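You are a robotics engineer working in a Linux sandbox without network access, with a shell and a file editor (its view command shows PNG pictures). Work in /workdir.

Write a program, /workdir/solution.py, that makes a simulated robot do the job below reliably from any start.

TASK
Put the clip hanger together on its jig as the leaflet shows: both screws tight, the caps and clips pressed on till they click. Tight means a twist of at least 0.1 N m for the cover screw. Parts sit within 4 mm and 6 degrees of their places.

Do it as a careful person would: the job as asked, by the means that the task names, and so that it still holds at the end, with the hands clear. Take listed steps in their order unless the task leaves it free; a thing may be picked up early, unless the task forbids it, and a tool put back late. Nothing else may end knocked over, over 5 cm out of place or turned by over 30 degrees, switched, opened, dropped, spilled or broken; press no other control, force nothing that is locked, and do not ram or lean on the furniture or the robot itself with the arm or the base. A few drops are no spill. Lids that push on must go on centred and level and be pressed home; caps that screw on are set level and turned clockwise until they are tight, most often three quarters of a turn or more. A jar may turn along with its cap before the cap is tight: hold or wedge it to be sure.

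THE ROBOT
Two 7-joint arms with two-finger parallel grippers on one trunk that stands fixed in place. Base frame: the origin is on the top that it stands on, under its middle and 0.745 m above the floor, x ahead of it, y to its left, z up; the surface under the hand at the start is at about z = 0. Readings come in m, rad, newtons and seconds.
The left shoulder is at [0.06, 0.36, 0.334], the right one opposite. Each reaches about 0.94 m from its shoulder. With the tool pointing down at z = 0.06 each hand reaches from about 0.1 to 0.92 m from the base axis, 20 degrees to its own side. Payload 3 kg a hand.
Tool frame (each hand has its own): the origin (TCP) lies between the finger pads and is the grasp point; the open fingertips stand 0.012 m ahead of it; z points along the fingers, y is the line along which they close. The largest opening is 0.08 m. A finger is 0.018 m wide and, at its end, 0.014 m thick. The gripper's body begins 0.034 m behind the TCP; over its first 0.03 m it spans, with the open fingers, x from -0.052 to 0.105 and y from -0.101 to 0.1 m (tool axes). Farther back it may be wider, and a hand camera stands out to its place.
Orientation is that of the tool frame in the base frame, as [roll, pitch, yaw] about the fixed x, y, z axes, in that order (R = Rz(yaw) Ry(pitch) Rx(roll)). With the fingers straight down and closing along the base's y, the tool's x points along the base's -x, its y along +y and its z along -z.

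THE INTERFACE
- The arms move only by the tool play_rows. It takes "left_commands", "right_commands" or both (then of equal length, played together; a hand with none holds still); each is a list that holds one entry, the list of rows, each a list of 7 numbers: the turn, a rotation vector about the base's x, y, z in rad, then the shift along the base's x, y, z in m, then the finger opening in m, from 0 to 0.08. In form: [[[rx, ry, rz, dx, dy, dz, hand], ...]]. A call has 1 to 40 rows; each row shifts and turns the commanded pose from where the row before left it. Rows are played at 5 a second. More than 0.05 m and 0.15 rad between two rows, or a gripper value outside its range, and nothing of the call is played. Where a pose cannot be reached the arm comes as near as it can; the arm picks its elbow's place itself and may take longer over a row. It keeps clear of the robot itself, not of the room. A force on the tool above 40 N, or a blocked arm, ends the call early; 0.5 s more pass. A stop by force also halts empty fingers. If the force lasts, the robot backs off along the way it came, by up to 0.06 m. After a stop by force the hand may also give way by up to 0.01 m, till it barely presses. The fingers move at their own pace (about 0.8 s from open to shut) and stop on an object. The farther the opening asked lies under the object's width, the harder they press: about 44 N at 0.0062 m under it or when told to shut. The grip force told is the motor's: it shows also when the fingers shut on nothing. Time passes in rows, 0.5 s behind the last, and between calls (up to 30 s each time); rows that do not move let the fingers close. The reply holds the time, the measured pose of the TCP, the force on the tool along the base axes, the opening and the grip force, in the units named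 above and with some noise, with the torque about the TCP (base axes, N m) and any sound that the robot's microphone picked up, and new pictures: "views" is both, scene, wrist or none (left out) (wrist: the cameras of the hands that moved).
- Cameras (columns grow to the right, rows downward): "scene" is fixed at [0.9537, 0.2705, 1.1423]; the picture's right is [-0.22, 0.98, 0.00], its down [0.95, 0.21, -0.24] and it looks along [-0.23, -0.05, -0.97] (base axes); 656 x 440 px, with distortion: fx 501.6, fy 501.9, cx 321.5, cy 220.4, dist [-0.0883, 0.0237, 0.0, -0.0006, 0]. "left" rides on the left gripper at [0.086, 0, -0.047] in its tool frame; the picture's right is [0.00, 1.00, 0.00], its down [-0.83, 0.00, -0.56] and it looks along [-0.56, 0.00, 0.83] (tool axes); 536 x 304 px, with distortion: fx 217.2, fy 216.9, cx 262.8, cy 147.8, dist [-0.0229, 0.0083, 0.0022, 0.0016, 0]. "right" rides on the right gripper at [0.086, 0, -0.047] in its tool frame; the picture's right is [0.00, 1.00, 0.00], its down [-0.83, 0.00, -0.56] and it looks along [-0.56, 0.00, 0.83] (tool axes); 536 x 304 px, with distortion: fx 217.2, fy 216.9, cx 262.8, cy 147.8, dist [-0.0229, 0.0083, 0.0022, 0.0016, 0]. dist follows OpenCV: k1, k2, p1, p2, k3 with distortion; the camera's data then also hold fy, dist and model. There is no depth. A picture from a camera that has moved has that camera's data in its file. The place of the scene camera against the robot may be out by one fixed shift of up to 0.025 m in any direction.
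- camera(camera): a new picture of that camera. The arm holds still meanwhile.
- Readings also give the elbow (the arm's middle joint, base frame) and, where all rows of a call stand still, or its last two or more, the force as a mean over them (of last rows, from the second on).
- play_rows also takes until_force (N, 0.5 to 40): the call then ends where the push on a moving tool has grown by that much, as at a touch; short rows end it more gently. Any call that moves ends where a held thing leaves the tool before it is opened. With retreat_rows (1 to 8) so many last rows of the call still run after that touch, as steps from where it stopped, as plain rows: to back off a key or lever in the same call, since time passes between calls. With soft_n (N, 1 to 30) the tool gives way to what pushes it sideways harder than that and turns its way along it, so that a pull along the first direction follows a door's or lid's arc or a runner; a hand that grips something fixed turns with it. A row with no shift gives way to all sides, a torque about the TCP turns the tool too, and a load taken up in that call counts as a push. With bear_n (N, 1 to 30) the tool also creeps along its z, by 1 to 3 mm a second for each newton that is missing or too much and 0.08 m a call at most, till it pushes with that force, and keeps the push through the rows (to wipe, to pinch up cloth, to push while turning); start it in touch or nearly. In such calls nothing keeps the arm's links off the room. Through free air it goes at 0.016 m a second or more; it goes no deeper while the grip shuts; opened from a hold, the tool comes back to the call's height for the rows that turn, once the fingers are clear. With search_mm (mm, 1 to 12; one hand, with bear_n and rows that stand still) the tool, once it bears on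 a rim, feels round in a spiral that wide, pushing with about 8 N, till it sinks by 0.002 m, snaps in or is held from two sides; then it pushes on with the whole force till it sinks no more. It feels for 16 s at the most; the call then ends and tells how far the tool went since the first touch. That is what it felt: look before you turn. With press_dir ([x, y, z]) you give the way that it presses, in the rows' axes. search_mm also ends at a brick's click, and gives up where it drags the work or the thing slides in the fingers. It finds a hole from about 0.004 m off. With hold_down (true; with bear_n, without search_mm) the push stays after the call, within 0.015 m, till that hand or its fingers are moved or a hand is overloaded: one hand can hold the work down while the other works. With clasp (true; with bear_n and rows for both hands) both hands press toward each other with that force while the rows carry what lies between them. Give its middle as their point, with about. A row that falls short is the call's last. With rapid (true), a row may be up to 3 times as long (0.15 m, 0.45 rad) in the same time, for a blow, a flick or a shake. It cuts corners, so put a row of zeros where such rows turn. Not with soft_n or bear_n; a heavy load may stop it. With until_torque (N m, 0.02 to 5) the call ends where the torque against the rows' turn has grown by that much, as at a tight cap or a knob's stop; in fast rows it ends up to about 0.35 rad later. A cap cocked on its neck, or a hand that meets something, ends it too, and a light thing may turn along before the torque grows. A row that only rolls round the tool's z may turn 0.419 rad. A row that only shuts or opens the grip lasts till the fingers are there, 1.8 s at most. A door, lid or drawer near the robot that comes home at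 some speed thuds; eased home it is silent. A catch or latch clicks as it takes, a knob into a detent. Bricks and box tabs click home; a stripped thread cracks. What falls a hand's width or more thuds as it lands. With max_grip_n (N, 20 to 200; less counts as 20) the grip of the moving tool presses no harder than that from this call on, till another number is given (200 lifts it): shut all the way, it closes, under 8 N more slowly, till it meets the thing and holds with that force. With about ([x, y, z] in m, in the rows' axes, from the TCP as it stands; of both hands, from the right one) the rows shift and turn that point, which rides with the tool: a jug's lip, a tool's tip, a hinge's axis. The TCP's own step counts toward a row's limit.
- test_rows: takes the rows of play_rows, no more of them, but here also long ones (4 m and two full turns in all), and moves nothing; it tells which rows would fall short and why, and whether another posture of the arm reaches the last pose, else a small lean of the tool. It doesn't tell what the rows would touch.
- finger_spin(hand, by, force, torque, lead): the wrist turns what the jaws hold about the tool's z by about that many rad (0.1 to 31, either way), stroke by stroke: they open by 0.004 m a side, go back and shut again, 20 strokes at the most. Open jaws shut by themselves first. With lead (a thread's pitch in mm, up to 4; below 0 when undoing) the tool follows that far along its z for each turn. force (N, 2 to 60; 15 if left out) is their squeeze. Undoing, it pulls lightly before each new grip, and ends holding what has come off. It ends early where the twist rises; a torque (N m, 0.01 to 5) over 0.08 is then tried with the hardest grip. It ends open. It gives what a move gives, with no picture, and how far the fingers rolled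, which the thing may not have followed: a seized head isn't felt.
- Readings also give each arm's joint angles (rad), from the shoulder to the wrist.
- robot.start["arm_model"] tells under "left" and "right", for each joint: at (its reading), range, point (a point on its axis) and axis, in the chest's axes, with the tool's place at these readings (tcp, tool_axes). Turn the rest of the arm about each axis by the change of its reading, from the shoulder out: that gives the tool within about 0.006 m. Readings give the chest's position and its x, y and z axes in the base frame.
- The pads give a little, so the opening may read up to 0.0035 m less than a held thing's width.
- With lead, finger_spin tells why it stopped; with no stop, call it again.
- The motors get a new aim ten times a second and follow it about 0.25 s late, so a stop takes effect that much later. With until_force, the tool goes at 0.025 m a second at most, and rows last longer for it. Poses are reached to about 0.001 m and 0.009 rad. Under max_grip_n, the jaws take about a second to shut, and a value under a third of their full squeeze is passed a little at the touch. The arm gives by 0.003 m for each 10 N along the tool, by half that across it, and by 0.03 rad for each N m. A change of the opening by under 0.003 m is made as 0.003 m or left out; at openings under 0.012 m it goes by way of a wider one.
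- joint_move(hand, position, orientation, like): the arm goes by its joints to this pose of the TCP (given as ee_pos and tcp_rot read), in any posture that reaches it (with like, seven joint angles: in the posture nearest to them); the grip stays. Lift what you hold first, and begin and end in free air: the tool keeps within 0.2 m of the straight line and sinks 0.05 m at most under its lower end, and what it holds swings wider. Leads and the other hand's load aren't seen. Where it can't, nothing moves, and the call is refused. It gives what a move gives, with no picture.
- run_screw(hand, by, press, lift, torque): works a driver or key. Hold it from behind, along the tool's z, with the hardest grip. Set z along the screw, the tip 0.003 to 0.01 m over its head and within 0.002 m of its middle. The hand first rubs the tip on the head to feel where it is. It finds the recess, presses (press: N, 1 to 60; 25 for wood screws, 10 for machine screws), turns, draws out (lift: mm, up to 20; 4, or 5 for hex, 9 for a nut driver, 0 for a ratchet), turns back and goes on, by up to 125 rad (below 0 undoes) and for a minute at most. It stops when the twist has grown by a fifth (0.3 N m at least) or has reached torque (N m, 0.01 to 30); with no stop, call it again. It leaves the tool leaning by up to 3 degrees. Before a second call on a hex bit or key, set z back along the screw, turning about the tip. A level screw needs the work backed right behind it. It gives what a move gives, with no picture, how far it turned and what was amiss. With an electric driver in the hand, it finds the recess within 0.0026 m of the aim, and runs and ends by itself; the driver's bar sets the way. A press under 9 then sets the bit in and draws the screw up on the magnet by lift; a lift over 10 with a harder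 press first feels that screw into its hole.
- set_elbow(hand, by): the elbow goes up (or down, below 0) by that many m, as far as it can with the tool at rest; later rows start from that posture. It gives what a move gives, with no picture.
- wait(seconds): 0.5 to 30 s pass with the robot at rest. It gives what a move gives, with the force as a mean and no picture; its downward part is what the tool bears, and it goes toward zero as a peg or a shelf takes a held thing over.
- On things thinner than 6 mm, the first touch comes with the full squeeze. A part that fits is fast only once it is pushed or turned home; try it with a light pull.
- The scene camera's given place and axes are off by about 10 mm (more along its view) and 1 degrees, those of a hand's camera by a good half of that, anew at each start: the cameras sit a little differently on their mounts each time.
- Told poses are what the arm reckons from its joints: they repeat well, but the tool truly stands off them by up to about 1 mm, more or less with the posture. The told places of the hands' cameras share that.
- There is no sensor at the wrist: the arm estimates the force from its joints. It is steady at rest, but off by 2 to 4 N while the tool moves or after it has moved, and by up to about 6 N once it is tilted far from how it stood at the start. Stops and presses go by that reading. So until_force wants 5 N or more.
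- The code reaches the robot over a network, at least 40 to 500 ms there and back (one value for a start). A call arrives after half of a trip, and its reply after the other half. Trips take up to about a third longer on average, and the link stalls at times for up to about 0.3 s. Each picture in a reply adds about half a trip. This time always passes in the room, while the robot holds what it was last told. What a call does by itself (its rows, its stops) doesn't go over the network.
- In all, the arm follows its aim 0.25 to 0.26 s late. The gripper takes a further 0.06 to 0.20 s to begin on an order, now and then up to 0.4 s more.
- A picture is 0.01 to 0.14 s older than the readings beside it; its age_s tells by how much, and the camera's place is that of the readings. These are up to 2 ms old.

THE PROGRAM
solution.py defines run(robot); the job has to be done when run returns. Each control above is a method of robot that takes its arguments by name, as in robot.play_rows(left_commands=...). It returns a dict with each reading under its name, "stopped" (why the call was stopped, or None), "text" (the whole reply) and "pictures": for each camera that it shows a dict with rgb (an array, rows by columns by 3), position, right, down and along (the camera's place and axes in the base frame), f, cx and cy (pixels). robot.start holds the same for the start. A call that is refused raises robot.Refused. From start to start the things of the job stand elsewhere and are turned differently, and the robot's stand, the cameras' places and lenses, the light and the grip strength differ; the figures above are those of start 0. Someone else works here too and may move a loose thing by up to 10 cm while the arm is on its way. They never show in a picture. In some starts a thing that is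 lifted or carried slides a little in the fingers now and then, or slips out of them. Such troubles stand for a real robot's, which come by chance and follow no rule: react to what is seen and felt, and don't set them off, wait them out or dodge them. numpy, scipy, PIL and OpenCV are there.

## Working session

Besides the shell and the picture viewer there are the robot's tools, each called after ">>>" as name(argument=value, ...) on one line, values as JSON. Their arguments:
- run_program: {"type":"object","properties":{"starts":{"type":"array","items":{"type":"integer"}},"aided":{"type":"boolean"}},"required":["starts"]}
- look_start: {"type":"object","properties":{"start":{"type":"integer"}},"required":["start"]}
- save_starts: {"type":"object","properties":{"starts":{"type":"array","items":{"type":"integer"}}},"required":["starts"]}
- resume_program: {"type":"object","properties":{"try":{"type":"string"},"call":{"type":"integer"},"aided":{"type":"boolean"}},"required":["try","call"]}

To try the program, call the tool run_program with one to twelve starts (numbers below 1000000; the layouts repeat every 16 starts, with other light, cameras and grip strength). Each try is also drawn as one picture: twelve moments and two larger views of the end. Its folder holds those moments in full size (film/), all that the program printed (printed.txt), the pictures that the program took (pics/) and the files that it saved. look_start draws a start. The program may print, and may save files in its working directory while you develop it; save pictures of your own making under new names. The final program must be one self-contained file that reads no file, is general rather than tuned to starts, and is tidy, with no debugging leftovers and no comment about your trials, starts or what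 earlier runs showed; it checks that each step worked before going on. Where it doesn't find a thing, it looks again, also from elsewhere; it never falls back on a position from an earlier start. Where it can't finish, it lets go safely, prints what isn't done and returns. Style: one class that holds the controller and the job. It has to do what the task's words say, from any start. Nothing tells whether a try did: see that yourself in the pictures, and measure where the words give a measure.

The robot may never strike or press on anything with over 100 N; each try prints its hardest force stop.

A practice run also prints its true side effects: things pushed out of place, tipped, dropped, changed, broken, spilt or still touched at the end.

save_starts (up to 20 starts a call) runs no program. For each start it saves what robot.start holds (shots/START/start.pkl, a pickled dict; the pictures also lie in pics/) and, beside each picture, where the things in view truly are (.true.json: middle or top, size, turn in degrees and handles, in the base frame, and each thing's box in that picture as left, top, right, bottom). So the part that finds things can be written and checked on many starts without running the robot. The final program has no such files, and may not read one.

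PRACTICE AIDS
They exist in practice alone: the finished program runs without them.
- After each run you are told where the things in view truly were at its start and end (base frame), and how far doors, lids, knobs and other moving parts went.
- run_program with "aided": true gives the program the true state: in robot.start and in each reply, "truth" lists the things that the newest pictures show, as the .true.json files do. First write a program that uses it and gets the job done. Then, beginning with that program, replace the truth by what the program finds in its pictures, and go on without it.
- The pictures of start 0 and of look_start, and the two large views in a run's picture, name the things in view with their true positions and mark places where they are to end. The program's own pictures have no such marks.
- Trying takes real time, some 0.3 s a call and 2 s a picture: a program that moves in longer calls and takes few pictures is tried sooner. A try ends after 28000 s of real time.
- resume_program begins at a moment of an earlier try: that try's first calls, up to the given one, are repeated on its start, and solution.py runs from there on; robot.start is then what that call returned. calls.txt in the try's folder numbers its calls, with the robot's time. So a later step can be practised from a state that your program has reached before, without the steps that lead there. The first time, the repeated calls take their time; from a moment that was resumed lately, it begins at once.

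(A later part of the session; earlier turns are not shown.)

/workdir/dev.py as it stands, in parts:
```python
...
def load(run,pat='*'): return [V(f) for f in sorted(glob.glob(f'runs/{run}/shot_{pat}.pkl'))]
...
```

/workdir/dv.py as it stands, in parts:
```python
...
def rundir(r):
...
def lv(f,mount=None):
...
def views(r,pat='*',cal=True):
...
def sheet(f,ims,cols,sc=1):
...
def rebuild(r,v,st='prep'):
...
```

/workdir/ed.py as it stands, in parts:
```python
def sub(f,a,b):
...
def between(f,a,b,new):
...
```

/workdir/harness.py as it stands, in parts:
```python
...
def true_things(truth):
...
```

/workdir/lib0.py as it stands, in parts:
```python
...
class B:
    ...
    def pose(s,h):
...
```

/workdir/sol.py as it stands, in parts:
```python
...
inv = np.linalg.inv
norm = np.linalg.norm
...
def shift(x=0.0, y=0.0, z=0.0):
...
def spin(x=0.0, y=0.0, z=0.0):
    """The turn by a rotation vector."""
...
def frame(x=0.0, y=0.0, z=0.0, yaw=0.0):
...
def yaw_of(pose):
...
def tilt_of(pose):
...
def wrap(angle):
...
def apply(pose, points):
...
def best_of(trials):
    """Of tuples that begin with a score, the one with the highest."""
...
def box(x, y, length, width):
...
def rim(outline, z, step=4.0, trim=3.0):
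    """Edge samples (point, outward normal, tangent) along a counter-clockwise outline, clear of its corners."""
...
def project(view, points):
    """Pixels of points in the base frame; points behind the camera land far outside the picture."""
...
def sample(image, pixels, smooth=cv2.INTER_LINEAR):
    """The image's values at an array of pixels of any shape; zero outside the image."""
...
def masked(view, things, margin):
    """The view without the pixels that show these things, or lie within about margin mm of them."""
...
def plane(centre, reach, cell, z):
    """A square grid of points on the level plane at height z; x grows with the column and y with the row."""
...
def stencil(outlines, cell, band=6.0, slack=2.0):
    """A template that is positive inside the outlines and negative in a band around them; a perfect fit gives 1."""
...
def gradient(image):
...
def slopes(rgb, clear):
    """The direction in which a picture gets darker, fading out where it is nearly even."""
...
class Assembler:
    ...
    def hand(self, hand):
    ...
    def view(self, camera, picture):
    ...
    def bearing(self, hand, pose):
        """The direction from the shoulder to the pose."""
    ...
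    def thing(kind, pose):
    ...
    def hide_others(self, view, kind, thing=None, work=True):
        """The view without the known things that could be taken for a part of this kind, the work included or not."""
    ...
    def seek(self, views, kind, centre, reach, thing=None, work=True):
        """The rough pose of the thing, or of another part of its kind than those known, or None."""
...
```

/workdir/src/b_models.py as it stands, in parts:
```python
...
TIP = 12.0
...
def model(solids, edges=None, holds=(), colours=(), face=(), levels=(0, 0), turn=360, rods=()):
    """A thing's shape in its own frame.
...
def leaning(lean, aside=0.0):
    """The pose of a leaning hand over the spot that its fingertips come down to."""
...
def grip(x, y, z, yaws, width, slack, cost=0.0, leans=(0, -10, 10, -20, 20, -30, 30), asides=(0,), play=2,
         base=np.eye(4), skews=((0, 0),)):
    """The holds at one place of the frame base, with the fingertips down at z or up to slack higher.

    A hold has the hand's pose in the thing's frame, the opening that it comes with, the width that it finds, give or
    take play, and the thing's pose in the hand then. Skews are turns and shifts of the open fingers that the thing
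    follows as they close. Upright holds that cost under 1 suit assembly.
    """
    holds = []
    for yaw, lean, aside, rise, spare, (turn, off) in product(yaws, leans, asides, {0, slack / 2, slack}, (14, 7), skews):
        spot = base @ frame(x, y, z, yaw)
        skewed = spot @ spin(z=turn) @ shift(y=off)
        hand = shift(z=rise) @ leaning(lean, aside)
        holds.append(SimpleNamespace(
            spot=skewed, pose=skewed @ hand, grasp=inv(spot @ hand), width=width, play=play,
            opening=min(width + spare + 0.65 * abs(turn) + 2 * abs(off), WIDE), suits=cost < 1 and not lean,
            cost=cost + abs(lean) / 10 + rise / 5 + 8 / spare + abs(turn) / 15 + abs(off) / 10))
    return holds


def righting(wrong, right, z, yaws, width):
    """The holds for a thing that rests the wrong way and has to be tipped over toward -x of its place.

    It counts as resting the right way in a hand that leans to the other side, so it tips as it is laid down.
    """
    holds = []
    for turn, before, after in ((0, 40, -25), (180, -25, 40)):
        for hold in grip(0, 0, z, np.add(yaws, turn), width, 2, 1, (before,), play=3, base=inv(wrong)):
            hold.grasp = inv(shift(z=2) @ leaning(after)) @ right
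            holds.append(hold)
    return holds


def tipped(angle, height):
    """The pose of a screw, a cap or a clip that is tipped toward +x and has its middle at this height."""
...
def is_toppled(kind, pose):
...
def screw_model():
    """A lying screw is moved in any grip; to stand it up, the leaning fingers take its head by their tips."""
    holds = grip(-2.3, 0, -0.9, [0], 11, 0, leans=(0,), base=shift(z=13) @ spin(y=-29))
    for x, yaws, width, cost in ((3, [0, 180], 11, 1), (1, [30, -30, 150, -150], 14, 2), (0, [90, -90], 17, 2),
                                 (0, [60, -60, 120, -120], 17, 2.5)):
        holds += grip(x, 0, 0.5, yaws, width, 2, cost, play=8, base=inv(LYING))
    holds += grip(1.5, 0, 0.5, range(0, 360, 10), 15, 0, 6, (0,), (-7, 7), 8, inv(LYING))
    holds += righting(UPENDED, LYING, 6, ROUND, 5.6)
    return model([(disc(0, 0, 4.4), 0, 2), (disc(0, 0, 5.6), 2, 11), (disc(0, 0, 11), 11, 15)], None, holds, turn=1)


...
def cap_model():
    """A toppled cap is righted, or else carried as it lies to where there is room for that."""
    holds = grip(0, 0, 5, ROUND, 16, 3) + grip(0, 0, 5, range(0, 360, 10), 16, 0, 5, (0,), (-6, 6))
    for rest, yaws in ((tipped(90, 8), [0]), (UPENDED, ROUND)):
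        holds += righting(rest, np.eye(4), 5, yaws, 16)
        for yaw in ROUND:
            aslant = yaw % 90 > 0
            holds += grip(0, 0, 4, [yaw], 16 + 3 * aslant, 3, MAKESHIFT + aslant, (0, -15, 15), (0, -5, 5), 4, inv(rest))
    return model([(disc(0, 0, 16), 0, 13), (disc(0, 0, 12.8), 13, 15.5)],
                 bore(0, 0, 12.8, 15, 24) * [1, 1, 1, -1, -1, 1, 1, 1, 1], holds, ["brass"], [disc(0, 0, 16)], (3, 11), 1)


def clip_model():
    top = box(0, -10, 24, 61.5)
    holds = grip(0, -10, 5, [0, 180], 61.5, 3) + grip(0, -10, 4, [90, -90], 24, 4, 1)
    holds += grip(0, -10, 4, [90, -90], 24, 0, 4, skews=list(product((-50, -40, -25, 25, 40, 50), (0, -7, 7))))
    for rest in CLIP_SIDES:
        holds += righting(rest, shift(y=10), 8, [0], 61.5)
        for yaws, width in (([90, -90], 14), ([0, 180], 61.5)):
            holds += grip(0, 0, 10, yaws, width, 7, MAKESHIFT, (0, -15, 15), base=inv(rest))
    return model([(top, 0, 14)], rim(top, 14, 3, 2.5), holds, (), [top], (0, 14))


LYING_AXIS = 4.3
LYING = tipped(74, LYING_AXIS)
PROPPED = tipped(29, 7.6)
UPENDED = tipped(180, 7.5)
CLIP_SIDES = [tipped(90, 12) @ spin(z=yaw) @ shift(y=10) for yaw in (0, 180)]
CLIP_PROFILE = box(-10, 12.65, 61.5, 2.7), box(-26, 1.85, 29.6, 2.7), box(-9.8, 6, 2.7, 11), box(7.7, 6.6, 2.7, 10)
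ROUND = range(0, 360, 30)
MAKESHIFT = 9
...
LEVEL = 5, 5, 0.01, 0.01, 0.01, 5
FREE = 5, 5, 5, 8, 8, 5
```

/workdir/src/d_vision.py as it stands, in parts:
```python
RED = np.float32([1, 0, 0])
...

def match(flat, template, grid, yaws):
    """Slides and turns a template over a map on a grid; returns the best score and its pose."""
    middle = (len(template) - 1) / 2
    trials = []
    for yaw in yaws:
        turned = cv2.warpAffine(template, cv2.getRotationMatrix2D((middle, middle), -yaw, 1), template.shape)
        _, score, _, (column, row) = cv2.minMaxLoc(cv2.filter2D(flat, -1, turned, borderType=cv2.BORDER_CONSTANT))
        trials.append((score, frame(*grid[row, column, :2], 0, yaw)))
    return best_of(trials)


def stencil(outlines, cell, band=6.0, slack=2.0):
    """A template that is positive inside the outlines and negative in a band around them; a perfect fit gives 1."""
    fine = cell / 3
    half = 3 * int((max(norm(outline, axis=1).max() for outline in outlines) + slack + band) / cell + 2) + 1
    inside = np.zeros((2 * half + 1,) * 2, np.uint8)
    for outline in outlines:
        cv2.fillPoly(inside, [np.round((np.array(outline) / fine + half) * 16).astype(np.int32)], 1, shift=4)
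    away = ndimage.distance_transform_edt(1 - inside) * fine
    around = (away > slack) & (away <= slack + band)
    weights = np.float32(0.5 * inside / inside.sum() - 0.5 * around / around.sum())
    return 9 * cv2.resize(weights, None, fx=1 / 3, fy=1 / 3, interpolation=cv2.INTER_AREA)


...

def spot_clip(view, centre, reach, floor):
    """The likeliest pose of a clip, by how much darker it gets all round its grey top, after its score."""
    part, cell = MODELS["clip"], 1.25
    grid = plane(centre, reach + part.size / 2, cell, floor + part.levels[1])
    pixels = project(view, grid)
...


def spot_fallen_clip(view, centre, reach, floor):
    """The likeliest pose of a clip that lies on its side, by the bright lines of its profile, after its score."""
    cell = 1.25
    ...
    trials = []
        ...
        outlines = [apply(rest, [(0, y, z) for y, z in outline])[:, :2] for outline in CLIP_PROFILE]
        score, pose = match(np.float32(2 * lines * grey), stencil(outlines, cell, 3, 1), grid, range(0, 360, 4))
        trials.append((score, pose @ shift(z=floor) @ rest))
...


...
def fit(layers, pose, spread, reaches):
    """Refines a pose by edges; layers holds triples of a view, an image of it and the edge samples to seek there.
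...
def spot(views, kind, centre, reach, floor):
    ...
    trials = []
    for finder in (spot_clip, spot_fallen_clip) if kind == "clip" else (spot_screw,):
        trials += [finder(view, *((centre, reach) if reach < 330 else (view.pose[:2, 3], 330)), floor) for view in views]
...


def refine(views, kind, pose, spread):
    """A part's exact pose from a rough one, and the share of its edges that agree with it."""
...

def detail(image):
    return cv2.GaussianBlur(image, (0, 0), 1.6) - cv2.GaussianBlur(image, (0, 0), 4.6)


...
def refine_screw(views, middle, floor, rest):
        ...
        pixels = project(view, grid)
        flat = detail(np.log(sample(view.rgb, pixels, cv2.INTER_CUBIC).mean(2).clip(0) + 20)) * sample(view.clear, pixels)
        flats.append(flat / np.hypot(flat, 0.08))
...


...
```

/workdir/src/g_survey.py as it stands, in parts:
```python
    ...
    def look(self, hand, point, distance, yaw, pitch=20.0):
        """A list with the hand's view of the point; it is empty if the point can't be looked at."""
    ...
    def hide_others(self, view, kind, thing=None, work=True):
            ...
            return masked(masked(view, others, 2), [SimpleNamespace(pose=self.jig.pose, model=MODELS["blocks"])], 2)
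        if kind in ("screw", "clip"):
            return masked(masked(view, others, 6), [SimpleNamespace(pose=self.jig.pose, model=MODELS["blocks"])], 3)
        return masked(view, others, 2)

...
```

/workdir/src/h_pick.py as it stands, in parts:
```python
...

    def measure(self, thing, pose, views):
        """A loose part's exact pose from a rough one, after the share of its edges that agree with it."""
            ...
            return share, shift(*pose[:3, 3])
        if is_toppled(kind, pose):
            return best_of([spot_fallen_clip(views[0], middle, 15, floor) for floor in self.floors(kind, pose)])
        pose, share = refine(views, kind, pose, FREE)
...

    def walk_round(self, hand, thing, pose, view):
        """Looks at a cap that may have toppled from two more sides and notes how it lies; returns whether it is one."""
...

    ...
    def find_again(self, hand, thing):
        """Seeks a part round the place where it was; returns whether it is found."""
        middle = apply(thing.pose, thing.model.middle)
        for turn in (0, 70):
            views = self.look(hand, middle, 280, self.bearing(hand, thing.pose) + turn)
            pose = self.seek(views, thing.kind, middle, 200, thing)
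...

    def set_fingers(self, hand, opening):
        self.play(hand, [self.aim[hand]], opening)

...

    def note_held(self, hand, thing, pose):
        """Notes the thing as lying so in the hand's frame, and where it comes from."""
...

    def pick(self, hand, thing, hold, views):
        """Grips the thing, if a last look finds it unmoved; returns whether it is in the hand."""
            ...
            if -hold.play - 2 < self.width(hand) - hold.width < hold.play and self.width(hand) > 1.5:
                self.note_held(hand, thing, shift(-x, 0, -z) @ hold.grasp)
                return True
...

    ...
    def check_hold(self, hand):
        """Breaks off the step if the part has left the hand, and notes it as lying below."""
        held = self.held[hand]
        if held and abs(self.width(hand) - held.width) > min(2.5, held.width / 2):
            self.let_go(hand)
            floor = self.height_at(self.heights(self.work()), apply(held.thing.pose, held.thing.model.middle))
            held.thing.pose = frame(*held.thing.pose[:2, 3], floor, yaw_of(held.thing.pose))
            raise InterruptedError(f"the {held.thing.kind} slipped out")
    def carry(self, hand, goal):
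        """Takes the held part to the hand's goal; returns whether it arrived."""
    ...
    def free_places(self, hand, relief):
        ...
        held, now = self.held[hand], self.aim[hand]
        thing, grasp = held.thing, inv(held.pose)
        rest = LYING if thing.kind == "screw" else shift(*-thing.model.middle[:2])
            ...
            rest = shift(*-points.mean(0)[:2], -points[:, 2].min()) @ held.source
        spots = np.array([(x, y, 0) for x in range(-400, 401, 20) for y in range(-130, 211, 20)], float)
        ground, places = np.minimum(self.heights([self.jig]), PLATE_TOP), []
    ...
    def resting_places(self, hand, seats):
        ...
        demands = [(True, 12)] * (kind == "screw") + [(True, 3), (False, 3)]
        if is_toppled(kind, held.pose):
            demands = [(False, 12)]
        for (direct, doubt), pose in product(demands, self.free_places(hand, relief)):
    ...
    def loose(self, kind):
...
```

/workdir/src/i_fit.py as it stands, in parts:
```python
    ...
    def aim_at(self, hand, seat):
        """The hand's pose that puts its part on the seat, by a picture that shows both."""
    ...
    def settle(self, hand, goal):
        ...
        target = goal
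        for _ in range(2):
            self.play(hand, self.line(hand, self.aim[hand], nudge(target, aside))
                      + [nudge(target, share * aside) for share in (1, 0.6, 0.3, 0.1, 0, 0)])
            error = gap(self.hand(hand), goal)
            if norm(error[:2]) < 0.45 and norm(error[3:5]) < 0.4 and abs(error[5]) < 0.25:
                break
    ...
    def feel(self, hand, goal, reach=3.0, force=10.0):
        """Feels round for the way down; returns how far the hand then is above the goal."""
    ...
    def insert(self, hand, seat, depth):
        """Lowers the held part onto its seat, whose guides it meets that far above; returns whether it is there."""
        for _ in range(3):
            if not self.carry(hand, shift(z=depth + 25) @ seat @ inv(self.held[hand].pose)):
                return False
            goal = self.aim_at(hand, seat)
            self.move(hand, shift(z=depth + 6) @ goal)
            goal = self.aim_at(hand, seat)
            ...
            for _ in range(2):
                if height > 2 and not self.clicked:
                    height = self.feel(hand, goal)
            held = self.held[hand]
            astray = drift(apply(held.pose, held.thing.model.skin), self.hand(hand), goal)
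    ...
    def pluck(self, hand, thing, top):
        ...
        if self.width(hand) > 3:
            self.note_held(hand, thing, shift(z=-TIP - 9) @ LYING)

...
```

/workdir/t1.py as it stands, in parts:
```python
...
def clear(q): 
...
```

```bash
cd /workdir && cat > t51.py <<'E'
exec(open('dv.py').read())
def match2(layers, grid, yaws):
    trials = []
    for yaw in yaws:
        total = 0
        for flat, template in layers:
            turn = cv2.getRotationMatrix2D(((len(template) - 1) / 2,) * 2, -yaw, 1)
            total += cv2.filter2D(flat, -1, cv2.warpAffine(template, turn, template.shape), borderType=cv2.BORDER_CONSTANT)
        _, score, _, (column, row) = cv2.minMaxLoc(total)
        trials.append((score, frame(*grid[row, column, :2], 0, yaw)))
    return best_of(trials)
def spot_up(view, centre, reach, floor, faces):
    cell=1.25; layers=[]
    for outline,z,wt in faces:
        grid = plane(centre, reach + 35, cell, floor + z)
        pixels = project(view, grid)
        grey = cv2.dilate(sample(view.maps["grey"], pixels), np.ones((3, 3)))
        seen = cv2.erode(np.float32(sample(view.clear, pixels) > 0.99), np.ones((5, 5)))
        field = slopes(np.abs(sample(view.rgb, pixels)), seen * grey)
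        outflow = gradient(field[..., 0])[..., 0] + gradient(field[..., 1])[..., 1]
        inside = np.maximum(stencil([np.array(outline)], cell), 0)
        layers.append((outflow, wt*inside / inside.max() * cell / cv2.arcLength(np.float32(outline), True)))
    return match2(layers, grid, range(0,360,5))
F={'A':[(box(0,-14.5,24,32.4),13.5,.6),(box(0,0,24,61.5),2.7,.5)],
   'B':[(box(0,-14.5,24,32.4),13.5,.55),(box(0,0,24,61.5),2.7,.35),(box(0,17.7,24,3),12.4,.25)],
   'C':[(box(0,-14.5,24,32.4),13.5,.55),(box(0,17.5,24,26),2.7,.35),(box(0,17.7,24,3),12.4,.25)]}
for r in ['77_315','77_317','77_318','77_322','77_323','77_324'][int(sys.argv[1])::2]:
    n=0; res={k:[] for k in F}
    for f in sorted(glob.glob(rundir(r)+'/view_*.pkl')):
        if not f.endswith(('survey.pkl','findagain.pkl')) or int(f.split('view_')[1][:3])<100: continue
        x=pickle.load(open(f,'rb'))
        tr=[(p,t) for k,T,p,t in true_things(x['truth']) if k=='clip' and t['tilt']>120]
        if not tr: continue
        p,t=tr[0]; v=lv(f); px=project(v,p[None])[0]
        if not(30<px[0]<500 and 20<px[1]<260) or norm(v.pose[:2,3]-p[:2])>280: continue
        A=rebuild(r,v); A.things=[t for t in A.things if t.kind!='clip' or t.fitted]; w=A.hide_others(v,'clip')
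        fl=12 if p[2]>16 else 0
        for k in F:
            s,q=spot_up(w,p,15,fl,F[k]); s2,q2=spot_up(w,v.pose[:2,3],330,0,F[k])
            res[k].append('%.2f/%.2f%s(%d)'%(s,s2,'' if norm(q2[:2,3]-p[:2])<20 else 'x',wrap(yaw_of(q)-t['yaw'])))
        n+=1
        if n>=7: break
    for k in F: print(r,k,*res[k])
E
python3 t51.py 0 > o1 2>&1 & python3 t51.py 1 > o2 2>&1; wait; cat o1 o2
```

```text
77_315 A 0.81/0.81(179) 0.93/0.92(179) 0.69/0.69(179) 0.95/0.94(179) 0.79/0.79(179) 0.51/0.52x(179) 0.57/0.55(179)
77_315 B 0.82/0.82(179) 0.83/0.82(179) 0.66/0.66(179) 0.84/0.85(179) 0.85/0.85(179) 0.48/0.50x(179) 0.54/0.53(179)
77_315 C 0.70/0.71(179) 0.76/0.78(179) 0.61/0.60(179) 0.84/0.83(179) 0.79/0.80(179) 0.61/0.60(179) 0.67/0.65(179)
77_318 A 0.73/0.70(2) 0.72/0.70(-178) 0.68/0.68(-178) 0.70/0.68(-178) 0.70/0.70(-178) 0.67/0.66(-178) 0.72/0.71(-178)
77_318 B 0.65/0.61(-178) 0.67/0.65(-178) 0.66/0.61(-178) 0.65/0.61(-178) 0.62/0.58(-178) 0.64/0.60(-178) 0.67/0.65(-178)
77_318 C 0.63/0.61(-178) 0.66/0.66(-178) 0.66/0.62(-178) 0.64/0.62(-178) 0.62/0.61(-178) 0.64/0.61(-178) 0.66/0.66(-178)
77_323 A 0.82/0.83(-171) 0.63/0.63(-171) 0.77/0.77(-176) 0.81/0.82(-171) 0.79/0.78(-176) 0.81/0.81(179) 0.92/0.91(-176)
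77_323 B 0.78/0.79(-176) 0.68/0.67(-176) 0.81/0.80(-176) 0.67/0.68(-176) 0.85/0.84(-176) 0.74/0.73(179) 0.79/0.78(-176)
77_323 C 0.75/0.76(-176) 0.58/0.59(-171) 0.67/0.67(-176) 0.74/0.75(-171) 0.87/0.87(-176) 0.79/0.78(179) 0.81/0.80(-176)
77_317 A 0.81/0.81(-179) 0.78/0.79(-179) 0.73/0.73(-179) 0.82/0.82(-179) 0.72/0.72(-179) 0.83/0.83(-179) 0.73/0.72(-179)
77_317 B 0.86/0.86(-179) 0.88/0.87(-179) 0.81/0.82(-179) 0.88/0.88(-179) 0.81/0.82(-179) 0.89/0.88(-179) 0.82/0.81(-179)
77_317 C 0.75/0.76(-179) 0.82/0.83(-179) 0.76/0.75(-179) 0.93/0.93(-179) 0.73/0.75(176) 0.94/0.94(-179) 0.78/0.76(-179)
77_322 A 0.81/0.81(-178) 0.85/0.84(-179) 0.84/0.85(-179) 0.79/0.80(-179) 0.93/0.93(-180) 0.81/0.81(179) 0.83/0.84(179)
77_322 B 0.82/0.82(-178) 0.83/0.84(-179) 0.90/0.91(-179) 0.81/0.82(-179) 0.75/0.65(-180) 0.82/0.84(179) 0.89/0.88(179)
77_322 C 0.72/0.72(-178) 0.75/0.76(-179) 0.89/0.89(-179) 0.85/0.86(-179) 0.72/0.66(-180) 0.91/0.92(179) 0.80/0.81(179)
77_324 A 0.88/0.87(-178) 0.92/0.91(-178) 0.75/0.78(-178) 0.75/0.76(-178) 0.76/0.76(-178) 0.74/0.74(-178) 0.83/0.81(-180)
77_324 B 0.83/0.80(-178) 0.90/0.92(-178) 0.82/0.81(-178) 0.83/0.83(-178) 0.81/0.82(-178) 0.83/0.84(-178) 0.87/0.88(-180)
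77_324 C 0.84/0.84(177) 0.82/0.82(-178) 0.77/0.76(-178) 0.93/0.94(-178) 0.77/0.78(-178) 0.93/0.94(-178) 0.78/0.80(-180)
```

```bash
cd /workdir && cat ed.py && cat > e1.py <<'E'
from ed import *
b='src/b_models.py'; d='src/d_vision.py'; h='src/h_pick.py'; i='src/i_fit.py'
sub(b,'''         base=np.eye(4), skews=((0, 0),)):
    """The holds at one place of the frame base, with the fingertips down at z or up to slack higher.

    A hold has the hand's pose in the thing's frame, the opening that it comes with, the width that it finds, give or
    take play, and the thing's pose in the hand then. Skews are turns and shifts of the open fingers that the thing
    follows as they close. Upright holds that cost under 1 suit assembly.
    """''','''         rest=np.eye(4), base=np.eye(4), skews=((0, 0),)):
    """The holds at one place of the frame base, on a thing that rests so, with the fingertips at z or up to slack higher.

    A hold has the hand's pose in the thing's frame, the opening that it comes with, the width that it finds, give or
    take play, the thing's pose in the hand then and the way that it is laid down. Skews are turns and shifts of the
    open fingers that the thing follows as they close. Upright holds that cost under 1 suit assembly.
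    """''')
sub(b,"spot = base @ frame(x, y, z, yaw)","spot = inv(rest) @ base @ frame(x, y, z, yaw)")
sub(b,"grasp=inv(spot @ hand), width=width, play=play,","grasp=inv(spot @ hand), rest=rest, width=width, play=play,")
sub(b,"def righting(wrong, right, z, yaws, width):","def righting(wrong, right, z, yaws, width, leans=(40, -25)):")
sub(b,'''    for turn, before, after in ((0, 40, -25), (180, -25, 40)):
        for hold in grip(0, 0, z, np.add(yaws, turn), width, 2, 1, (before,), play=3, base=inv(wrong)):
            hold.grasp = inv(shift(z=2) @ leaning(after)) @ right
''','''    for turn, (before, after) in ((0, leans), (180, leans[::-1])):
        for hold in grip(0, 0, z, np.add(yaws, turn), width, 2, 1, (before,), play=3, rest=wrong):
            hold.grasp, hold.rest = inv(frame(0, 0, 3, turn) @ leaning(after)) @ right, right
            hold.rights = True
'''.replace("            hold.rights = True\n",""))
sub(b,"leans=(0,), base=shift(z=13) @ spin(y=-29))","leans=(0,), rest=LYING, base=LYING @ shift(z=13) @ spin(y=-29))")
sub(b,"play=8, base=inv(LYING))","play=8, rest=LYING)")
sub(b,"(-7, 7), 8, inv(LYING))","(-7, 7), 8, LYING)")
sub(b,"(0, -5, 5), 4, inv(rest))","(0, -5, 5), 4, rest)")
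between(b,"def clip_model():","LYING_AXIS =",'''def clip_model():
    """A clip on its back is tipped onto its side, and one on its side is righted; else it is carried as it lies."""
    top = box(0, -10, 24, 61.5)
    holds = grip(0, -10, 5, [0, 180], 61.5, 3) + grip(0, -10, 4, [90, -90], 24, 4, 1)
    holds += grip(0, -10, 4, [90, -90], 24, 0, 4, skews=list(product((-50, -40, -25, 25, 40, 50), (0, -7, 7))))
    holds += [each for y in (-36, -24, 4, 16) for each in grip(0, y, 5, [90, -90], 24, 5, MAKESHIFT)]
    for side in CLIP_SIDES:
        on_back, inward = tipped(180, 6.5) @ inv(tipped(90, 12)) @ side, shift(y=5.9)
        holds += righting(side, shift(y=10), 8, [0], 61.5)
        holds += righting(on_back @ inward, side @ inward, 4.5, [0], 49.8, (48, -30))
        for yaws, width in (([90, -90], 14), ([0, 180], 61.5)):
            holds += grip(0, 0, 10, yaws, width, 7, MAKESHIFT, (0, -15, 15), rest=side)
    for y, yaws, width in ((-5.9, [0, 180], 49.8), (-12, [90, -90], 24), (-26, [90, -90], 24), (17, [90, -90], 24)):
        holds += grip(0, y, 4.5, yaws, width, 4, MAKESHIFT, (0, -15, 15, -30, 30), rest=CLIP_BACK)
    return model([(top, 0, 14)], rim(top, 14, 3, 2.5), holds, (), [top], (0, 14))


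''')
sub(b,"CLIP_PROFILE =","""CLIP_BACK = tipped(180, 6.5) @ shift(y=10)
CLIP_JAW = box(0, -24.6, 24, 32.4)
CLIP_BELLY = np.vstack([rim(CLIP_JAW, 0.5, 3, 2.5)] + [edge for edge in rim(box(0, -10, 24, 61.5), 11.3, 3) if edge[1] > -4])
CLIP_PROFILE =""")
between(d,"def match(","def stencil",'''def match(layers, grid, yaws):
    """Slides and turns templates over maps on a grid, in pairs of map and template; returns the best score and pose."""
    trials = []
    for yaw in yaws:
        scores = 0
        for flat, template in layers:
            turn = cv2.getRotationMatrix2D(((len(template) - 1) / 2,) * 2, -yaw, 1)
            scores += cv2.filter2D(flat, -1, cv2.warpAffine(template, turn, template.shape), borderType=cv2.BORDER_CONSTANT)
        _, score, _, (column, row) = cv2.minMaxLoc(scores)
        trials.append((score, frame(*grid[row, column, :2], 0, yaw)))
    return best_of(trials)


''')
sub(d,"match(flat, template, grid, yaws)","match([(flat, template)], grid, yaws)")
between(d,"def spot_clip(","def spot_fallen_clip",'''def spot_faces(view, faces, centre, reach, floor, turn):
    """Seeks level grey faces (outline, height, weight) by how much darker it gets all round them."""
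    cell, layers = 1.25, []
    for outline, z, weight in faces:
        grid = plane(centre, reach + 34, cell, floor + z)
        pixels = project(view, grid)
        grey = cv2.dilate(sample(view.maps["grey"], pixels), np.ones((3, 3)))
        seen = cv2.erode(np.float32(sample(view.clear, pixels) > 0.99), np.ones((5, 5)))
        field = slopes(np.abs(sample(view.rgb, pixels)), seen * grey)
        inside = np.maximum(stencil([outline], cell), 0)
        layers.append((gradient(field[..., 0])[..., 0] + gradient(field[..., 1])[..., 1],
                       weight * inside / inside.max() * cell / cv2.arcLength(np.float32(outline), True)))
    score, pose = match(layers, grid, range(0, turn, 5))
    return score, pose @ shift(z=floor)


def spot_clip(view, centre, reach, floor):
    """The likeliest pose of an upright clip, after its score."""
    score, pose = spot_faces(view, [(box(0, 0, 24, 61.5), 14, 1)], centre, reach, floor, 180)
    return score, pose @ shift(y=10)


def spot_upended_clip(view, centre, reach, floor):
    """The likeliest pose of a clip that lies on its back, after its score."""
    faces = (np.add(CLIP_JAW, (0, 10)), 13.5, 0.6), (box(0, 0, 24, 61.5), 2.7, 0.5)
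    score, pose = spot_faces(view, faces, centre, reach, floor, 360)
    return score, pose @ CLIP_BACK


''')
sub(d,"match(np.float32(2 * lines * grey), stencil(outlines, cell, 3, 1), grid, range(0, 360, 4))","match([(np.float32(2 * lines * grey), stencil(outlines, cell, 3, 1))], grid, range(0, 360, 4))")
sub(d,"(spot_clip, spot_fallen_clip) if","(spot_clip, spot_fallen_clip, spot_upended_clip) if")
sub(d,"cv2.INTER_CUBIC).mean(2).clip(0) + 20))","cv2.INTER_CUBIC)[..., 2].clip(0) + 20))")
sub(d,"def detail(image):",'''def refine_toppled_clip(view, middle, floor):
    """The pose of a clip that lies on its side or on its back near the middle, after how well it matches."""
    _, rough = spot_upended_clip(view, middle, 15, floor)
    trials = [fit([(view, view.rgb @ RED, CLIP_BELLY)], pose, FREE, (4, 2.5, 1.5))[::-1]
              for pose in (rough, rough @ frame(0, -20, 0, 180))]
    return best_of(trials + [spot_fallen_clip(view, middle, 15, floor)])


def detail(image):''')
between(h,"        if is_toppled(kind, pose):\n            return best_of([spot_fallen_clip","    def walk_round",'''        share, exact = (0, pose) if is_toppled(kind, pose) else self.measure_upright(kind, pose, views)
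        floors = self.floors(kind, pose) if kind == "clip" and share < 0.85 else ()
        return best_of([(share, exact)] + [refine_toppled_clip(views[0], middle, floor) for floor in floors])

''')
sub(h,"    def measure(self, thing, pose, views):",'''    def measure_upright(self, kind, pose, views):
        """Fits a part's edges, and lays it flat if that fits about as well; returns the share that agree and the pose."""
        pose, share = refine(views, kind, pose, FREE)
        floor = min(self.floors(kind, pose), key=lambda floor: abs(floor - pose[2, 3]))
        if kind != "hook" and tilt_of(pose) < (25 if kind == "bar" else 8) and abs(pose[2, 3] - floor) < 6:
            flat, flat_share = refine(views, kind, frame(*pose[:2, 3], floor, yaw_of(pose)), LEVEL)
            if flat_share > share - 0.1:
                return flat_share, flat
        return share, pose

    def measure(self, thing, pose, views):''')
between(h,"    def note_held","    def pick(",'''    def note_held(self, hand, thing, pose, rest):
        """Notes the thing as lying so in the hand's frame, where it comes from and how it is to rest if laid down."""
        self.held[hand] = SimpleNamespace(thing=thing, pose=pose, width=self.width(hand), source=self.hand(hand) @ pose,
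                                          rest=shift(*-apply(rest, thing.model.middle)[:2]) @ rest)

''')
sub(h,"shift(-x, 0, -z) @ hold.grasp)","shift(-x, 0, -z) @ hold.grasp, hold.rest)")
sub(i,"shift(z=-TIP - 9) @ LYING)","shift(z=-TIP - 9) @ LYING, LYING)")
between(h,"        thing, grasp = held.thing, inv(held.pose)","        spots = np.array([(x, y, 0) for x in range(-400",'''        thing, grasp, rest = held.thing, inv(held.pose), held.rest
''')
sub(h,"if is_toppled(kind, held.pose):\n            demands","if is_toppled(kind, held.rest):\n            demands")
between(i,"        for _ in range(3):\n            if not self.carry(hand, shift(z=depth + 25)","            goal = self.aim_at(hand, seat)\n            self.move",'''        held = self.held[hand]
        for _ in range(1 if held.thing.kind == "screw" else 3):
            if not self.carry(hand, shift(z=depth + 25) @ seat @ inv(held.pose)):
                return False
''')
sub(i,'''            for _ in range(2):
                if height > 2 and not self.clicked:
                    height = self.feel(hand, goal)
            held = self.held[hand]
''','''            if height > 2 and not self.clicked:
                height = self.feel(hand, goal)
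''')
sub(i,'''whose guides it meets that far above; returns whether it is there."""''','''whose guides it meets that far above; returns whether it is there.

        A screw that misses its hole may have tipped in the fingers, so it gets no second try in the same grip.
        """''')
E
python3 e1.py && python3 build.py && cat > t52.py <<'E'
exec(open('dv.py').read())
out=pickle.load(open('clipviews.pkl','rb'))
for r,f,p,yaw,tilt,dist in out[int(sys.argv[1])::2]:
    v=lv(f)
    try: A=rebuild(r,v)
    except Exception as e: continue
    if not A.loose('clip'): continue
    th=min(A.loose('clip'),key=lambda t:norm(apply(t.pose,(0,-10,7))-p))
    if norm(apply(th.pose,(0,-10,7))[:2]-p[:2])>70: continue
    found=A.seek([v],'clip',p,60,th)
    if found is None: found=A.seek([v],'clip',p,60,th,False)
    s,q=best_of([A.measure(th,x,[v]) for x in (found,th.pose) if x is not None])
    w=A.hide_others(v,'clip',th,False); mid=apply(q,(0,-10,7))
    s2,q2=best_of([refine_toppled_clip(w,mid,fl) for fl in A.floors('clip',q)])
    print(r,v.name,tilt,'%.2f'%s,'%d'%tilt_of(q),'%.1f'%norm(mid-p),'%.2f %d'%(s2,tilt_of(q2)),found is not None and '%d'%tilt_of(found),flush=True)
E
python3 t52.py 0 > o1 2>&1 & timeout 570 python3 t52.py 1 > o2 2>&1; wait; cat o1 o2 | wc -l
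```

```text
def sub(f,a,b):
    f='/workdir/'+(f if '.' in f else 'src/'+f+'.py'); s=open(f).read(); assert s.count(a)==1,(f,a,s.count(a)); open(f,'w').write(s.replace(a,b))
def between(f,a,b,new):
    f='/workdir/'+(f if '.' in f else 'src/'+f+'.py'); s=open(f).read(); i=s.index(a); j=s.index(b,i) if b else len(s); open(f,'w').write(s[:i]+new+s[j:])
252
```

```bash
cd /workdir && cat o1 o2 | awk '$3<10{n++; if($4<0.85)lo++; if($7>mx)mx=$7; if($5>30||$6>3)print} END{print n,lo,mx}' | head -20; echo upended; cat o1 o2 | awk '$3>100{n++; s+=$4; if($5<150||$6>3||$4<0.68)print} END{print n,s/n}' | head -40; echo other; cat o1 o2 | awk '$3>=10&&$3<=100'
```

```text
069_300 111_pick 0 1.00 3 5.5 0.71 178 0
071_329 112_inspect 0 0.95 0 3.9 0.52 177 0
077_319 154_inspect 0 0.76 179 4.1 0.76 179 False
077_324 129_pick 0 0.97 1 5.4 0.85 176 0
077_325 124_pick 0 0.98 1 3.2 0.83 164 0
178 4 0.99
upended
70 0.892571
other
077_319 112_inspect 46 0.50 90 13.2 0.49 90 False
077_319 151_inspect 90 0.84 90 1.9 0.82 90 90
077_321 112_inspect 22 0.62 179 15.7 0.68 177 False
077_319 150_inspect 90 0.85 90 2.2 0.82 90 90
```

```bash
cd /workdir && awk '/STEP clip2/{f=1} f' runs/077_start319/log.txt | grep -vE "^  (fit)|raiseelbow|survey [lr]|spot (board)" | grep -vE "travel [lr]  .*q.*/[0-9]+  $" | cut -c1-170 | sed -n '20,90p'
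```

```text
  spot clip 0.61 (929.2 -224.6 0.0 y90.0 t0.0)
  spot clip 0.61 (929.2 -224.6 0.0 y90.0 t0.0)
seek [v136] clip [961.7 -15.9   8.8] 200 clip(962.9 -25.8 1.8 y-179.5 t9.0) -> None 
   #973 2147s findagain r  views=wrist (897.4 -15.5 197.1 y-179.3 t39.9) w80.1 F [-1. -1. -1.] q0.2/366  
  spot clip 0.53 (1040.4 200.4 0.0 y90.0 t0.0)
  spot clip 0.53 (1040.4 200.4 0.0 y90.0 t0.0)
seek [v137] clip [961.7 -15.9   8.8] 200 clip(962.9 -25.8 1.8 y-179.5 t9.0) -> None 
find_again right clip(962.9 -25.8 1.8 y-179.5 t9.0) -> False 
seek [v138 v139 v140 v141 v142 v143] board [663.8 170.3] 620 -> (666.3 -205.2 0.0 y90.9 t0.0) 
  spot clip 0.77 (717.8 228.8 12.0 y12.0 t90.0)
  spot clip 0.82 (717.1 233.9 24.0 y12.0 t90.0)
seek [v138 v139 v140 v141 v142 v143] clip [663.8 170.3] 620 -> (717.1 233.9 24.0 y12.0 t90.0) 
survey [clip(962.9 -25.8 1.8 y-179.5 t9.0)] -> None 
   #1022 2276s inspect l  views=wrist (730.6 225.6 77.0 y11.7 t0.1) w79.7 F [-2. -1.  2.] q0.0/509  
  spot clip 0.83 (717.5 234.0 24.0 y12.0 t90.0)
  spot clip 0.81 (718.0 234.1 24.0 y12.0 t90.0)
seek [v150] clip [712.3 222.7  24. ] 60 clip(717.1 233.9 24.0 y12.0 t90.0) True -> (718.0 234.1 24.0 y12.0 t90.0) 
measure clip(717.1 233.9 24.0 y12.0 t90.0) (718.0 234.1 24.0 y12.0 t90.0) [v150] -> [0.85 (717.3 234.2 24.0 y12.0 t90.0)] err [-1.5  2.   0. ] yaw 157.0 tilt 90
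measure clip(717.1 233.9 24.0 y12.0 t90.0) (717.1 233.9 24.0 y12.0 t90.0) [v150] -> [0.85 (717.5 234.0 24.0 y12.0 t90.0)] err [-1.2  1.8  0. ] yaw 157.0 tilt 90
inspect left clip(717.3 234.2 24.0 y12.0 t90.0) -> [v150] 
   #1027 2286s pick l   (712.1 220.6 66.2 y-78.4 t14.9) w20.7 F [-2. -0.  2.] q0.4/511  
   #1028 2288s pick l  until_f=8 (712.1 219.8 36.0 y-78.4 t14.9) w20.7 F [-2. -2.  2.] q0.4/493  
   #1029 2289s setfingers l   (712.1 219.9 36.1 y-78.4 t14.8) w13.4 F [-2. -2.  2.] q0.4/493  
pick left clip(717.3 234.2 24.0 y12.0 t90.0) {spot=(-2.0 -10.0 7.5 y-90.0 t90.0) pose=(11.9 -11.7 7.5 y-75.0 t90.0) opening=21.00 cost=11.64} [v150] -> True 
   #1033 2299s putdown l  until_f=6 (614.0 66.8 36.0 y-78.8 t14.9) w13.4 F [-3. -0.  2.] q0.3/525 row 10 (left hand): TOUCH 
   #1034 2300s ease l   (613.9 66.7 36.7 y-78.8 t14.9) w13.4 F [-3. -0.  0.] q0.3/527  
   #1035 2302s setfingers l   (614.0 66.7 36.7 y-78.8 t14.9) w21.4 F [-3. -0.  1.] q0.3/526  
   #1036 2303s letgo l   (614.0 66.8 66.7 y-78.8 t14.9) w21.4 F [-1. -0. -1.] q0.3/544  
put_down left (618.6 81.6 24.2 y11.4 t90.2) -> None 
ferry left [(749.9 85.4 32.0 y89.9 t0.0)] -> None 
   #1041 2311s inspect l  views=wrist (631.9 73.9 76.7 y11.2 t0.3) w80.1 F [-2. -1.  1.] q-0.2/537  
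  spot clip 0.82 (617.8 79.9 24.6 y12.0 t90.0)
  spot clip 0.81 (618.3 80.0 24.0 y12.0 t90.0)
seek [v151] clip [613.8  69.8  24.7] 60 clip(618.7 81.0 24.7 y11.1 t90.2) True -> (618.3 80.0 24.0 y12.0 t90.0) 
measure clip(618.7 81.0 24.7 y11.1 t90.2) (618.3 80.0 24.0 y12.0 t90.0) [v151] -> [0.83 (617.6 81.4 24.0 y12.0 t90.0)] err [-1.2  2.1  0. ] yaw 150.0 tilt 90
measure clip(618.7 81.0 24.7 y11.1 t90.2) (618.7 81.0 24.7 y11.1 t90.2) [v151] -> [0.84 (617.8 81.2 24.0 y12.0 t90.0)] err [-0.9  1.9  0. ] yaw 150.0 tilt 90
inspect left clip(617.8 81.2 24.0 y12.0 t90.0) -> [v151] 
   #1045 2318s pick l   (611.1 70.0 64.3 y11.9 t24.8) w76.0 F [-1. -0.  3.] q-0.2/548  
   #1046 2320s pick l  until_f=8 (611.5 69.9 33.8 y11.9 t24.8) w76.0 F [-1.  0.  3.] q-0.3/529  
   #1047 2322s setfingers l   (611.5 69.7 34.1 y11.9 t24.8) w63.2 F [-1. -0.  2.] q-0.3/529  
pick left clip(617.8 81.2 24.0 y12.0 t90.0) {spot=(-4.0 -10.0 7.5 y0.0 t90.0) pose=(10.7 -10.0 8.0 y0.0 t65.0) opening=75.50 cost=4.07} [v151] -> True 
   #1052 2332s putdown l  until_f=6 (615.3 47.1 29.7 y-60.1 t40.3) w63.2 F [-0. -0.  3.] q0.2/386 row 9 (left hand): TOUCH 
   #1053 2332s ease l   (615.6 47.4 30.6 y-60.1 t40.3) w63.2 F [-0.  0.  2.] q0.2/387  
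   #1054 2334s setfingers l   (615.6 47.4 30.6 y-60.1 t40.3) w71.2 F [-0. -0.  2.] q0.2/387  
   #1055 2335s letgo l   (615.3 48.1 61.0 y-60.1 t40.2) w71.2 F [-3. -0.  1.] q0.2/407  
put_down left (622.4 55.4 12.0 y-60.1 t0.0) -> None 
ferry left [(749.9 85.4 32.0 y89.9 t0.0)] -> None 
   #1059 2341s inspect l  views=wrist (622.6 34.5 72.6 y-60.3 t0.2) w80.1 F [-2.  0.  1.] q0.3/527  
  spot clip 0.87 (601.0 51.7 13.5 y125.0 t0.0)
  spot clip 0.92 (602.2 51.7 12.0 y125.0 t0.0)
seek [v152] clip [614.2  49.9  20.6] 60 clip(622.8 55.0 13.6 y-60.1 t0.3) True -> (602.2 51.7 12.0 y125.0 t0.0) 
measure clip(622.8 55.0 13.6 y-60.1 t0.3) (602.2 51.7 12.0 y125.0 t0.0) [v152] -> [0.94 (602.0 51.8 12.0 y124.4 t0.0)] err [0.2 1.4 0. ] yaw -179.6 tilt 0
measure clip(622.8 55.0 13.6 y-60.1 t0.3) (622.8 55.0 13.6 y-60.1 t0.3) [v152] -> [0.12 (623.6 55.5 12.0 y-57.0 t0.0)] err [ 5.2 -6.   0. ] yaw -1.0 tilt 0
inspect left clip(618.5 63.1 12.0 y-55.6 t0.0) -> [v152] 
   #1063 2346s pick l  views=wrist (609.2 58.6 74.4 y-55.8 t0.4) w76.0 F [-1. -2.  1.] q0.3/543  
measure clip(618.5 63.1 12.0 y-55.6 t0.0) (618.5 63.1 12.0 y-55.6 t0.0) [v152 v153] -> [0.90 (618.3 63.0 12.0 y-55.6 t0.0)] err [0.  1.3 0. ] yaw 0.4 tilt 0
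   #1064 2347s pick l   (609.8 58.3 59.3 y-55.8 t0.4) w76.0 F [-1. -1.  3.] q0.2/535  
   #1065 2350s pick l  until_f=8 (609.4 58.0 28.5 y-55.8 t0.4) w76.0 F [-2. -0.  1.] q0.2/516  
   #1066 2351s setfingers l   (609.4 58.1 28.6 y-55.8 t0.3) w62.9 F [-3. -0.  1.] q0.2/516  
pick left clip(618.3 63.0 12.0 y-55.6 t0.0) {spot=(0.0 -10.0 5.0 y0.0 t0.0) pose=(0.0 -10.0 17.0 y0.0 t0.0) opening=75.50 cost=0.57} [v152] -> True 
take clip [(749.9 85.4 32.0 y89.9 t0.0)] -> [left (749.9 85.4 32.0 y89.9 t0.0)] 
DROP clip (701.7 72.4 78.5 y89.9 t25.4)
   #1072 2361s setfingers l   (701.9 73.6 77.8 y89.8 t25.2) w76.7 F [-2. -1.  1.] q0.1/505  
   #1073 2362s setfingers l   (701.9 73.6 77.8 y89.8 t25.2) w70.6 F [-2. -1.  1.] q0.1/505  
   #1074 2364s letgo l   (701.6 73.8 107.9 y89.8 t25.2) w70.6 F [-1. -2.  0.] q0.1/521  
   #1080 2376s inspect l  views=wrist (701.8 50.3 89.5 y-90.1 t0.0) w79.6 F [-1.  0.  1.] q0.1/493  
  spot clip 0.15 (671.9 -13.8 18.0 y90.0 t0.0)
  spot clip 0.17 (656.9 -35.1 0.0 y90.0 t0.0)
  spot clip 0.16 (653.1 -20.1 12.0 y90.0 t0.0)
  spot clip 0.36 (673.1 -13.8 42.0 y90.0 t0.0)
seek [v154] clip [701.9  67.4  37. ] 60 clip(691.9 67.4 30.0 y89.8 t0.0) True -> None 
```

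```bash
cd /workdir && awk '/^seek \[v154\]/{f=1} f' runs/077_start319/log.txt | cut -c1-170 | head -16; cat > t53.py <<'E'
exec(open('dv.py').read())
v=views('77_319','154*',False)[0]; A=rebuild('77_319',v); th=A.loose('clip')[0]
w=A.hide_others(v,'clip',th,False)
sheet('v/a.png',[v.raw,v.raw*w.clear[...,None]],2,1.2)
E
python3 t53.py
```

```text
seek [v154] clip [701.9  67.4  37. ] 60 clip(691.9 67.4 30.0 y89.8 t0.0) True -> None 
  fit refine [50] 0.54 [-0.02 -0.   -0.2  -1.19 -0.66 -0.61]
  fit refine [50] 0.56 [-0.15  0.   -0.   -0.   -0.   -0.74]
measure clip(691.9 67.4 30.0 y89.8 t0.0) (691.9 67.4 30.0 y89.8 t0.0) [v154] -> [0.56 (691.9 67.3 30.0 y88.4 t0.0)] err [ 2.9 -0.  -0. ] yaw 0.4 tilt 0
  spot clip 0.46 (686.9 67.4 30.0 y90.0 t0.0)
  spot clip 0.44 (680.6 56.2 12.0 y90.0 t0.0)
  spot clip 0.46 (686.9 67.4 30.0 y90.0 t0.0)
seek [v154] clip [701.9  67.4  37. ] 60 clip(691.9 67.4 30.0 y89.8 t0.0) False -> None 
  fit refine [50] 0.54 [-0.02 -0.   -0.2  -1.19 -0.66 -0.61]
  fit refine [50] 0.56 [-0.15  0.   -0.   -0.   -0.   -0.74]
measure clip(691.9 67.4 30.0 y89.8 t0.0) (691.9 67.4 30.0 y89.8 t0.0) [v154] -> [0.56 (691.9 67.3 30.0 y88.4 t0.0)] err [ 2.9 -0.  -0. ] yaw 0.4 tilt 0
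inspect left clip(691.9 67.4 30.0 y89.8 t0.0) -> [] 
   #1081 2380s travel l   (700.2 58.9 168.4 y-60.2 t9.0) w79.6 F [-2. -0.  0.] q0.1/505  
   #1082 2382s travel l   (698.3 69.8 234.9 y-24.9 t19.8) w79.6 F [-1. -0.  1.] q-0.0/471  
   #1083 2383s findagain l  views=wrist (698.3 69.9 234.8 y-25.1 t19.8) w79.6 F [-1.  0.  1.] q-0.0/471  
  spot clip 0.45 (879.4 52.4 18.0 y90.0 t0.0)
```

View /workdir/v/a.png

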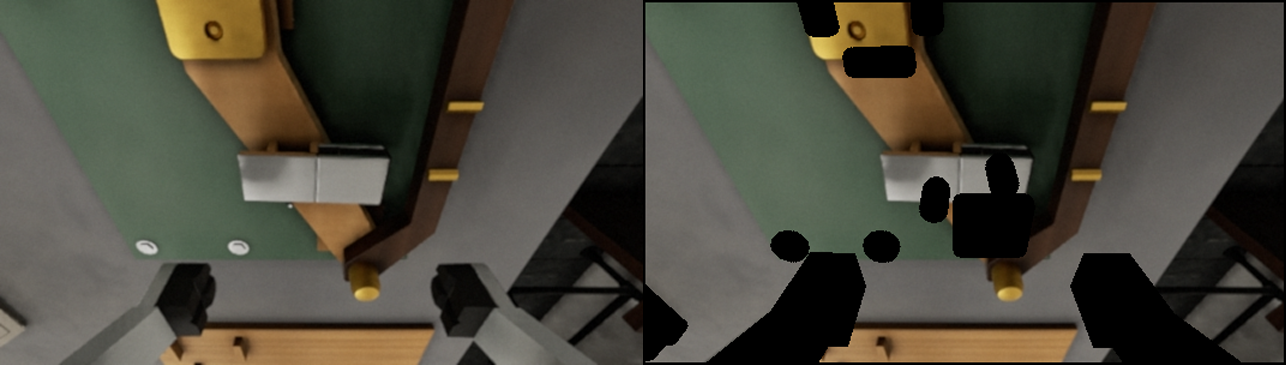

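```bash
cd /workdir && cat > e1.py <<'E'
from ed import *
b='src/b_models.py'; g='src/g_survey.py'; h='src/h_pick.py'
sub(g,'''        if kind in ("screw", "clip"):
            return masked(masked(view, others, 6)''','''        if kind == "screw" or kind == "clip" and work:
            return masked(masked(view, others, 6)''')
between(h,"        for turn in (0, 70):\n            views = self.look(hand, middle, 280","    def set_fingers",'''        for turn, work in [(0, True), (70, True)] + [(-70, False)] * (thing.model.size < 100):
            views = self.look(hand, middle, 280, self.bearing(hand, thing.pose) + turn)
            pose = self.seek(views, thing.kind, middle, 200, thing, work)
            if pose is not None:
                thing.pose = pose
                return True
        return False

''')
sub(h,'"""Seeks a part round the place where it was; returns whether it is found."""','"""Seeks a part round the place where it was, a small one at last on the work too; returns whether it is found."""')
E
python3 e1.py && python3 build.py && cat > t54.py <<'E'
exec(open('dv.py').read())
out=pickle.load(open('clipviews.pkl','rb'))
E0=CLIP_BELLY
leg=np.array([e for e in rim(box(0,7.7,24,2.7),1.6,2,2) if abs(e[4])>.5])
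over=np.array([e for e in rim(box(0,-10,24,61.5),11.3,2) if e[1]>10])
V={'a':E0,'b':np.vstack([E0,leg]),'c':np.vstack([rim(CLIP_JAW,.5,4,2.5),over,leg])}
res=[]
for r,f,p,yaw,tilt,dist in out[int(sys.argv[1])::2]:
    if 10<tilt<100: continue
    v=lv(f); w=v; fl=max(p[2]-7,0)
    _,rough=spot_upended_clip(w,p,15,fl); row=[]
    for k,e in V.items():
        for sp in (FREE,(5,5,2,3,3,5)):
            row.append(max(fit([(w,w.rgb@RED,e)],q,sp,(4,2.5,1.5))[1] for q in (rough,rough@frame(0,-20,0,180))))
    _,q=spot_clip(w,p,15,fl); row.append(refine([w],'clip',q,FREE)[1])
    print(tilt,*np.round(row,2),r,v.name,flush=True)
E
python3 t54.py 0 > o1 2>&1 & timeout 570 python3 t54.py 1 > o2 2>&1; wait; cat o1 o2 | python3 -c "
import sys,numpy as np
a=np.array([l.split()[:8] for l in sys.stdin],float)
for m in (a[:,0]<10,a[:,0]>100): print(m.sum()); print(np.percentile(a[m,1:],[0,5,50,95,100],axis=0).round(2)); print(np.percentile(a[m,1:7]-a[m,7:],[0,5,95,100],axis=0).round(2))
"
```

```text
225
[[0.06 0.06 0.04 0.04 0.03 0.02 0.58]
 [0.39 0.39 0.31 0.29 0.3  0.29 0.92]
 [0.68 0.68 0.48 0.49 0.44 0.44 1.  ]
 [0.82 0.81 0.59 0.59 0.58 0.57 1.  ]
 [0.91 0.91 0.81 0.82 0.82 0.8  1.  ]]
[[-0.94 -0.94 -0.96 -0.96 -0.97 -0.98]
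 [-0.57 -0.58 -0.68 -0.7  -0.69 -0.71]
 [-0.16 -0.17 -0.38 -0.39 -0.41 -0.41]
 [-0.07 -0.07 -0.14 -0.14 -0.18 -0.2 ]]
71
[[0.81 0.81 0.66 0.65 0.51 0.62 0.13]
 [0.82 0.82 0.7  0.69 0.68 0.68 0.16]
 [0.89 0.89 0.79 0.79 0.76 0.76 0.46]
 [0.97 0.97 0.84 0.84 0.83 0.83 0.6 ]
 [0.97 0.98 0.85 0.85 0.84 0.84 0.66]]
[[0.23 0.22 0.04 0.05 0.01 0.01]
 [0.25 0.24 0.15 0.15 0.12 0.14]
 [0.7  0.69 0.66 0.66 0.62 0.62]
 [0.72 0.72 0.72 0.71 0.65 0.64]]
```

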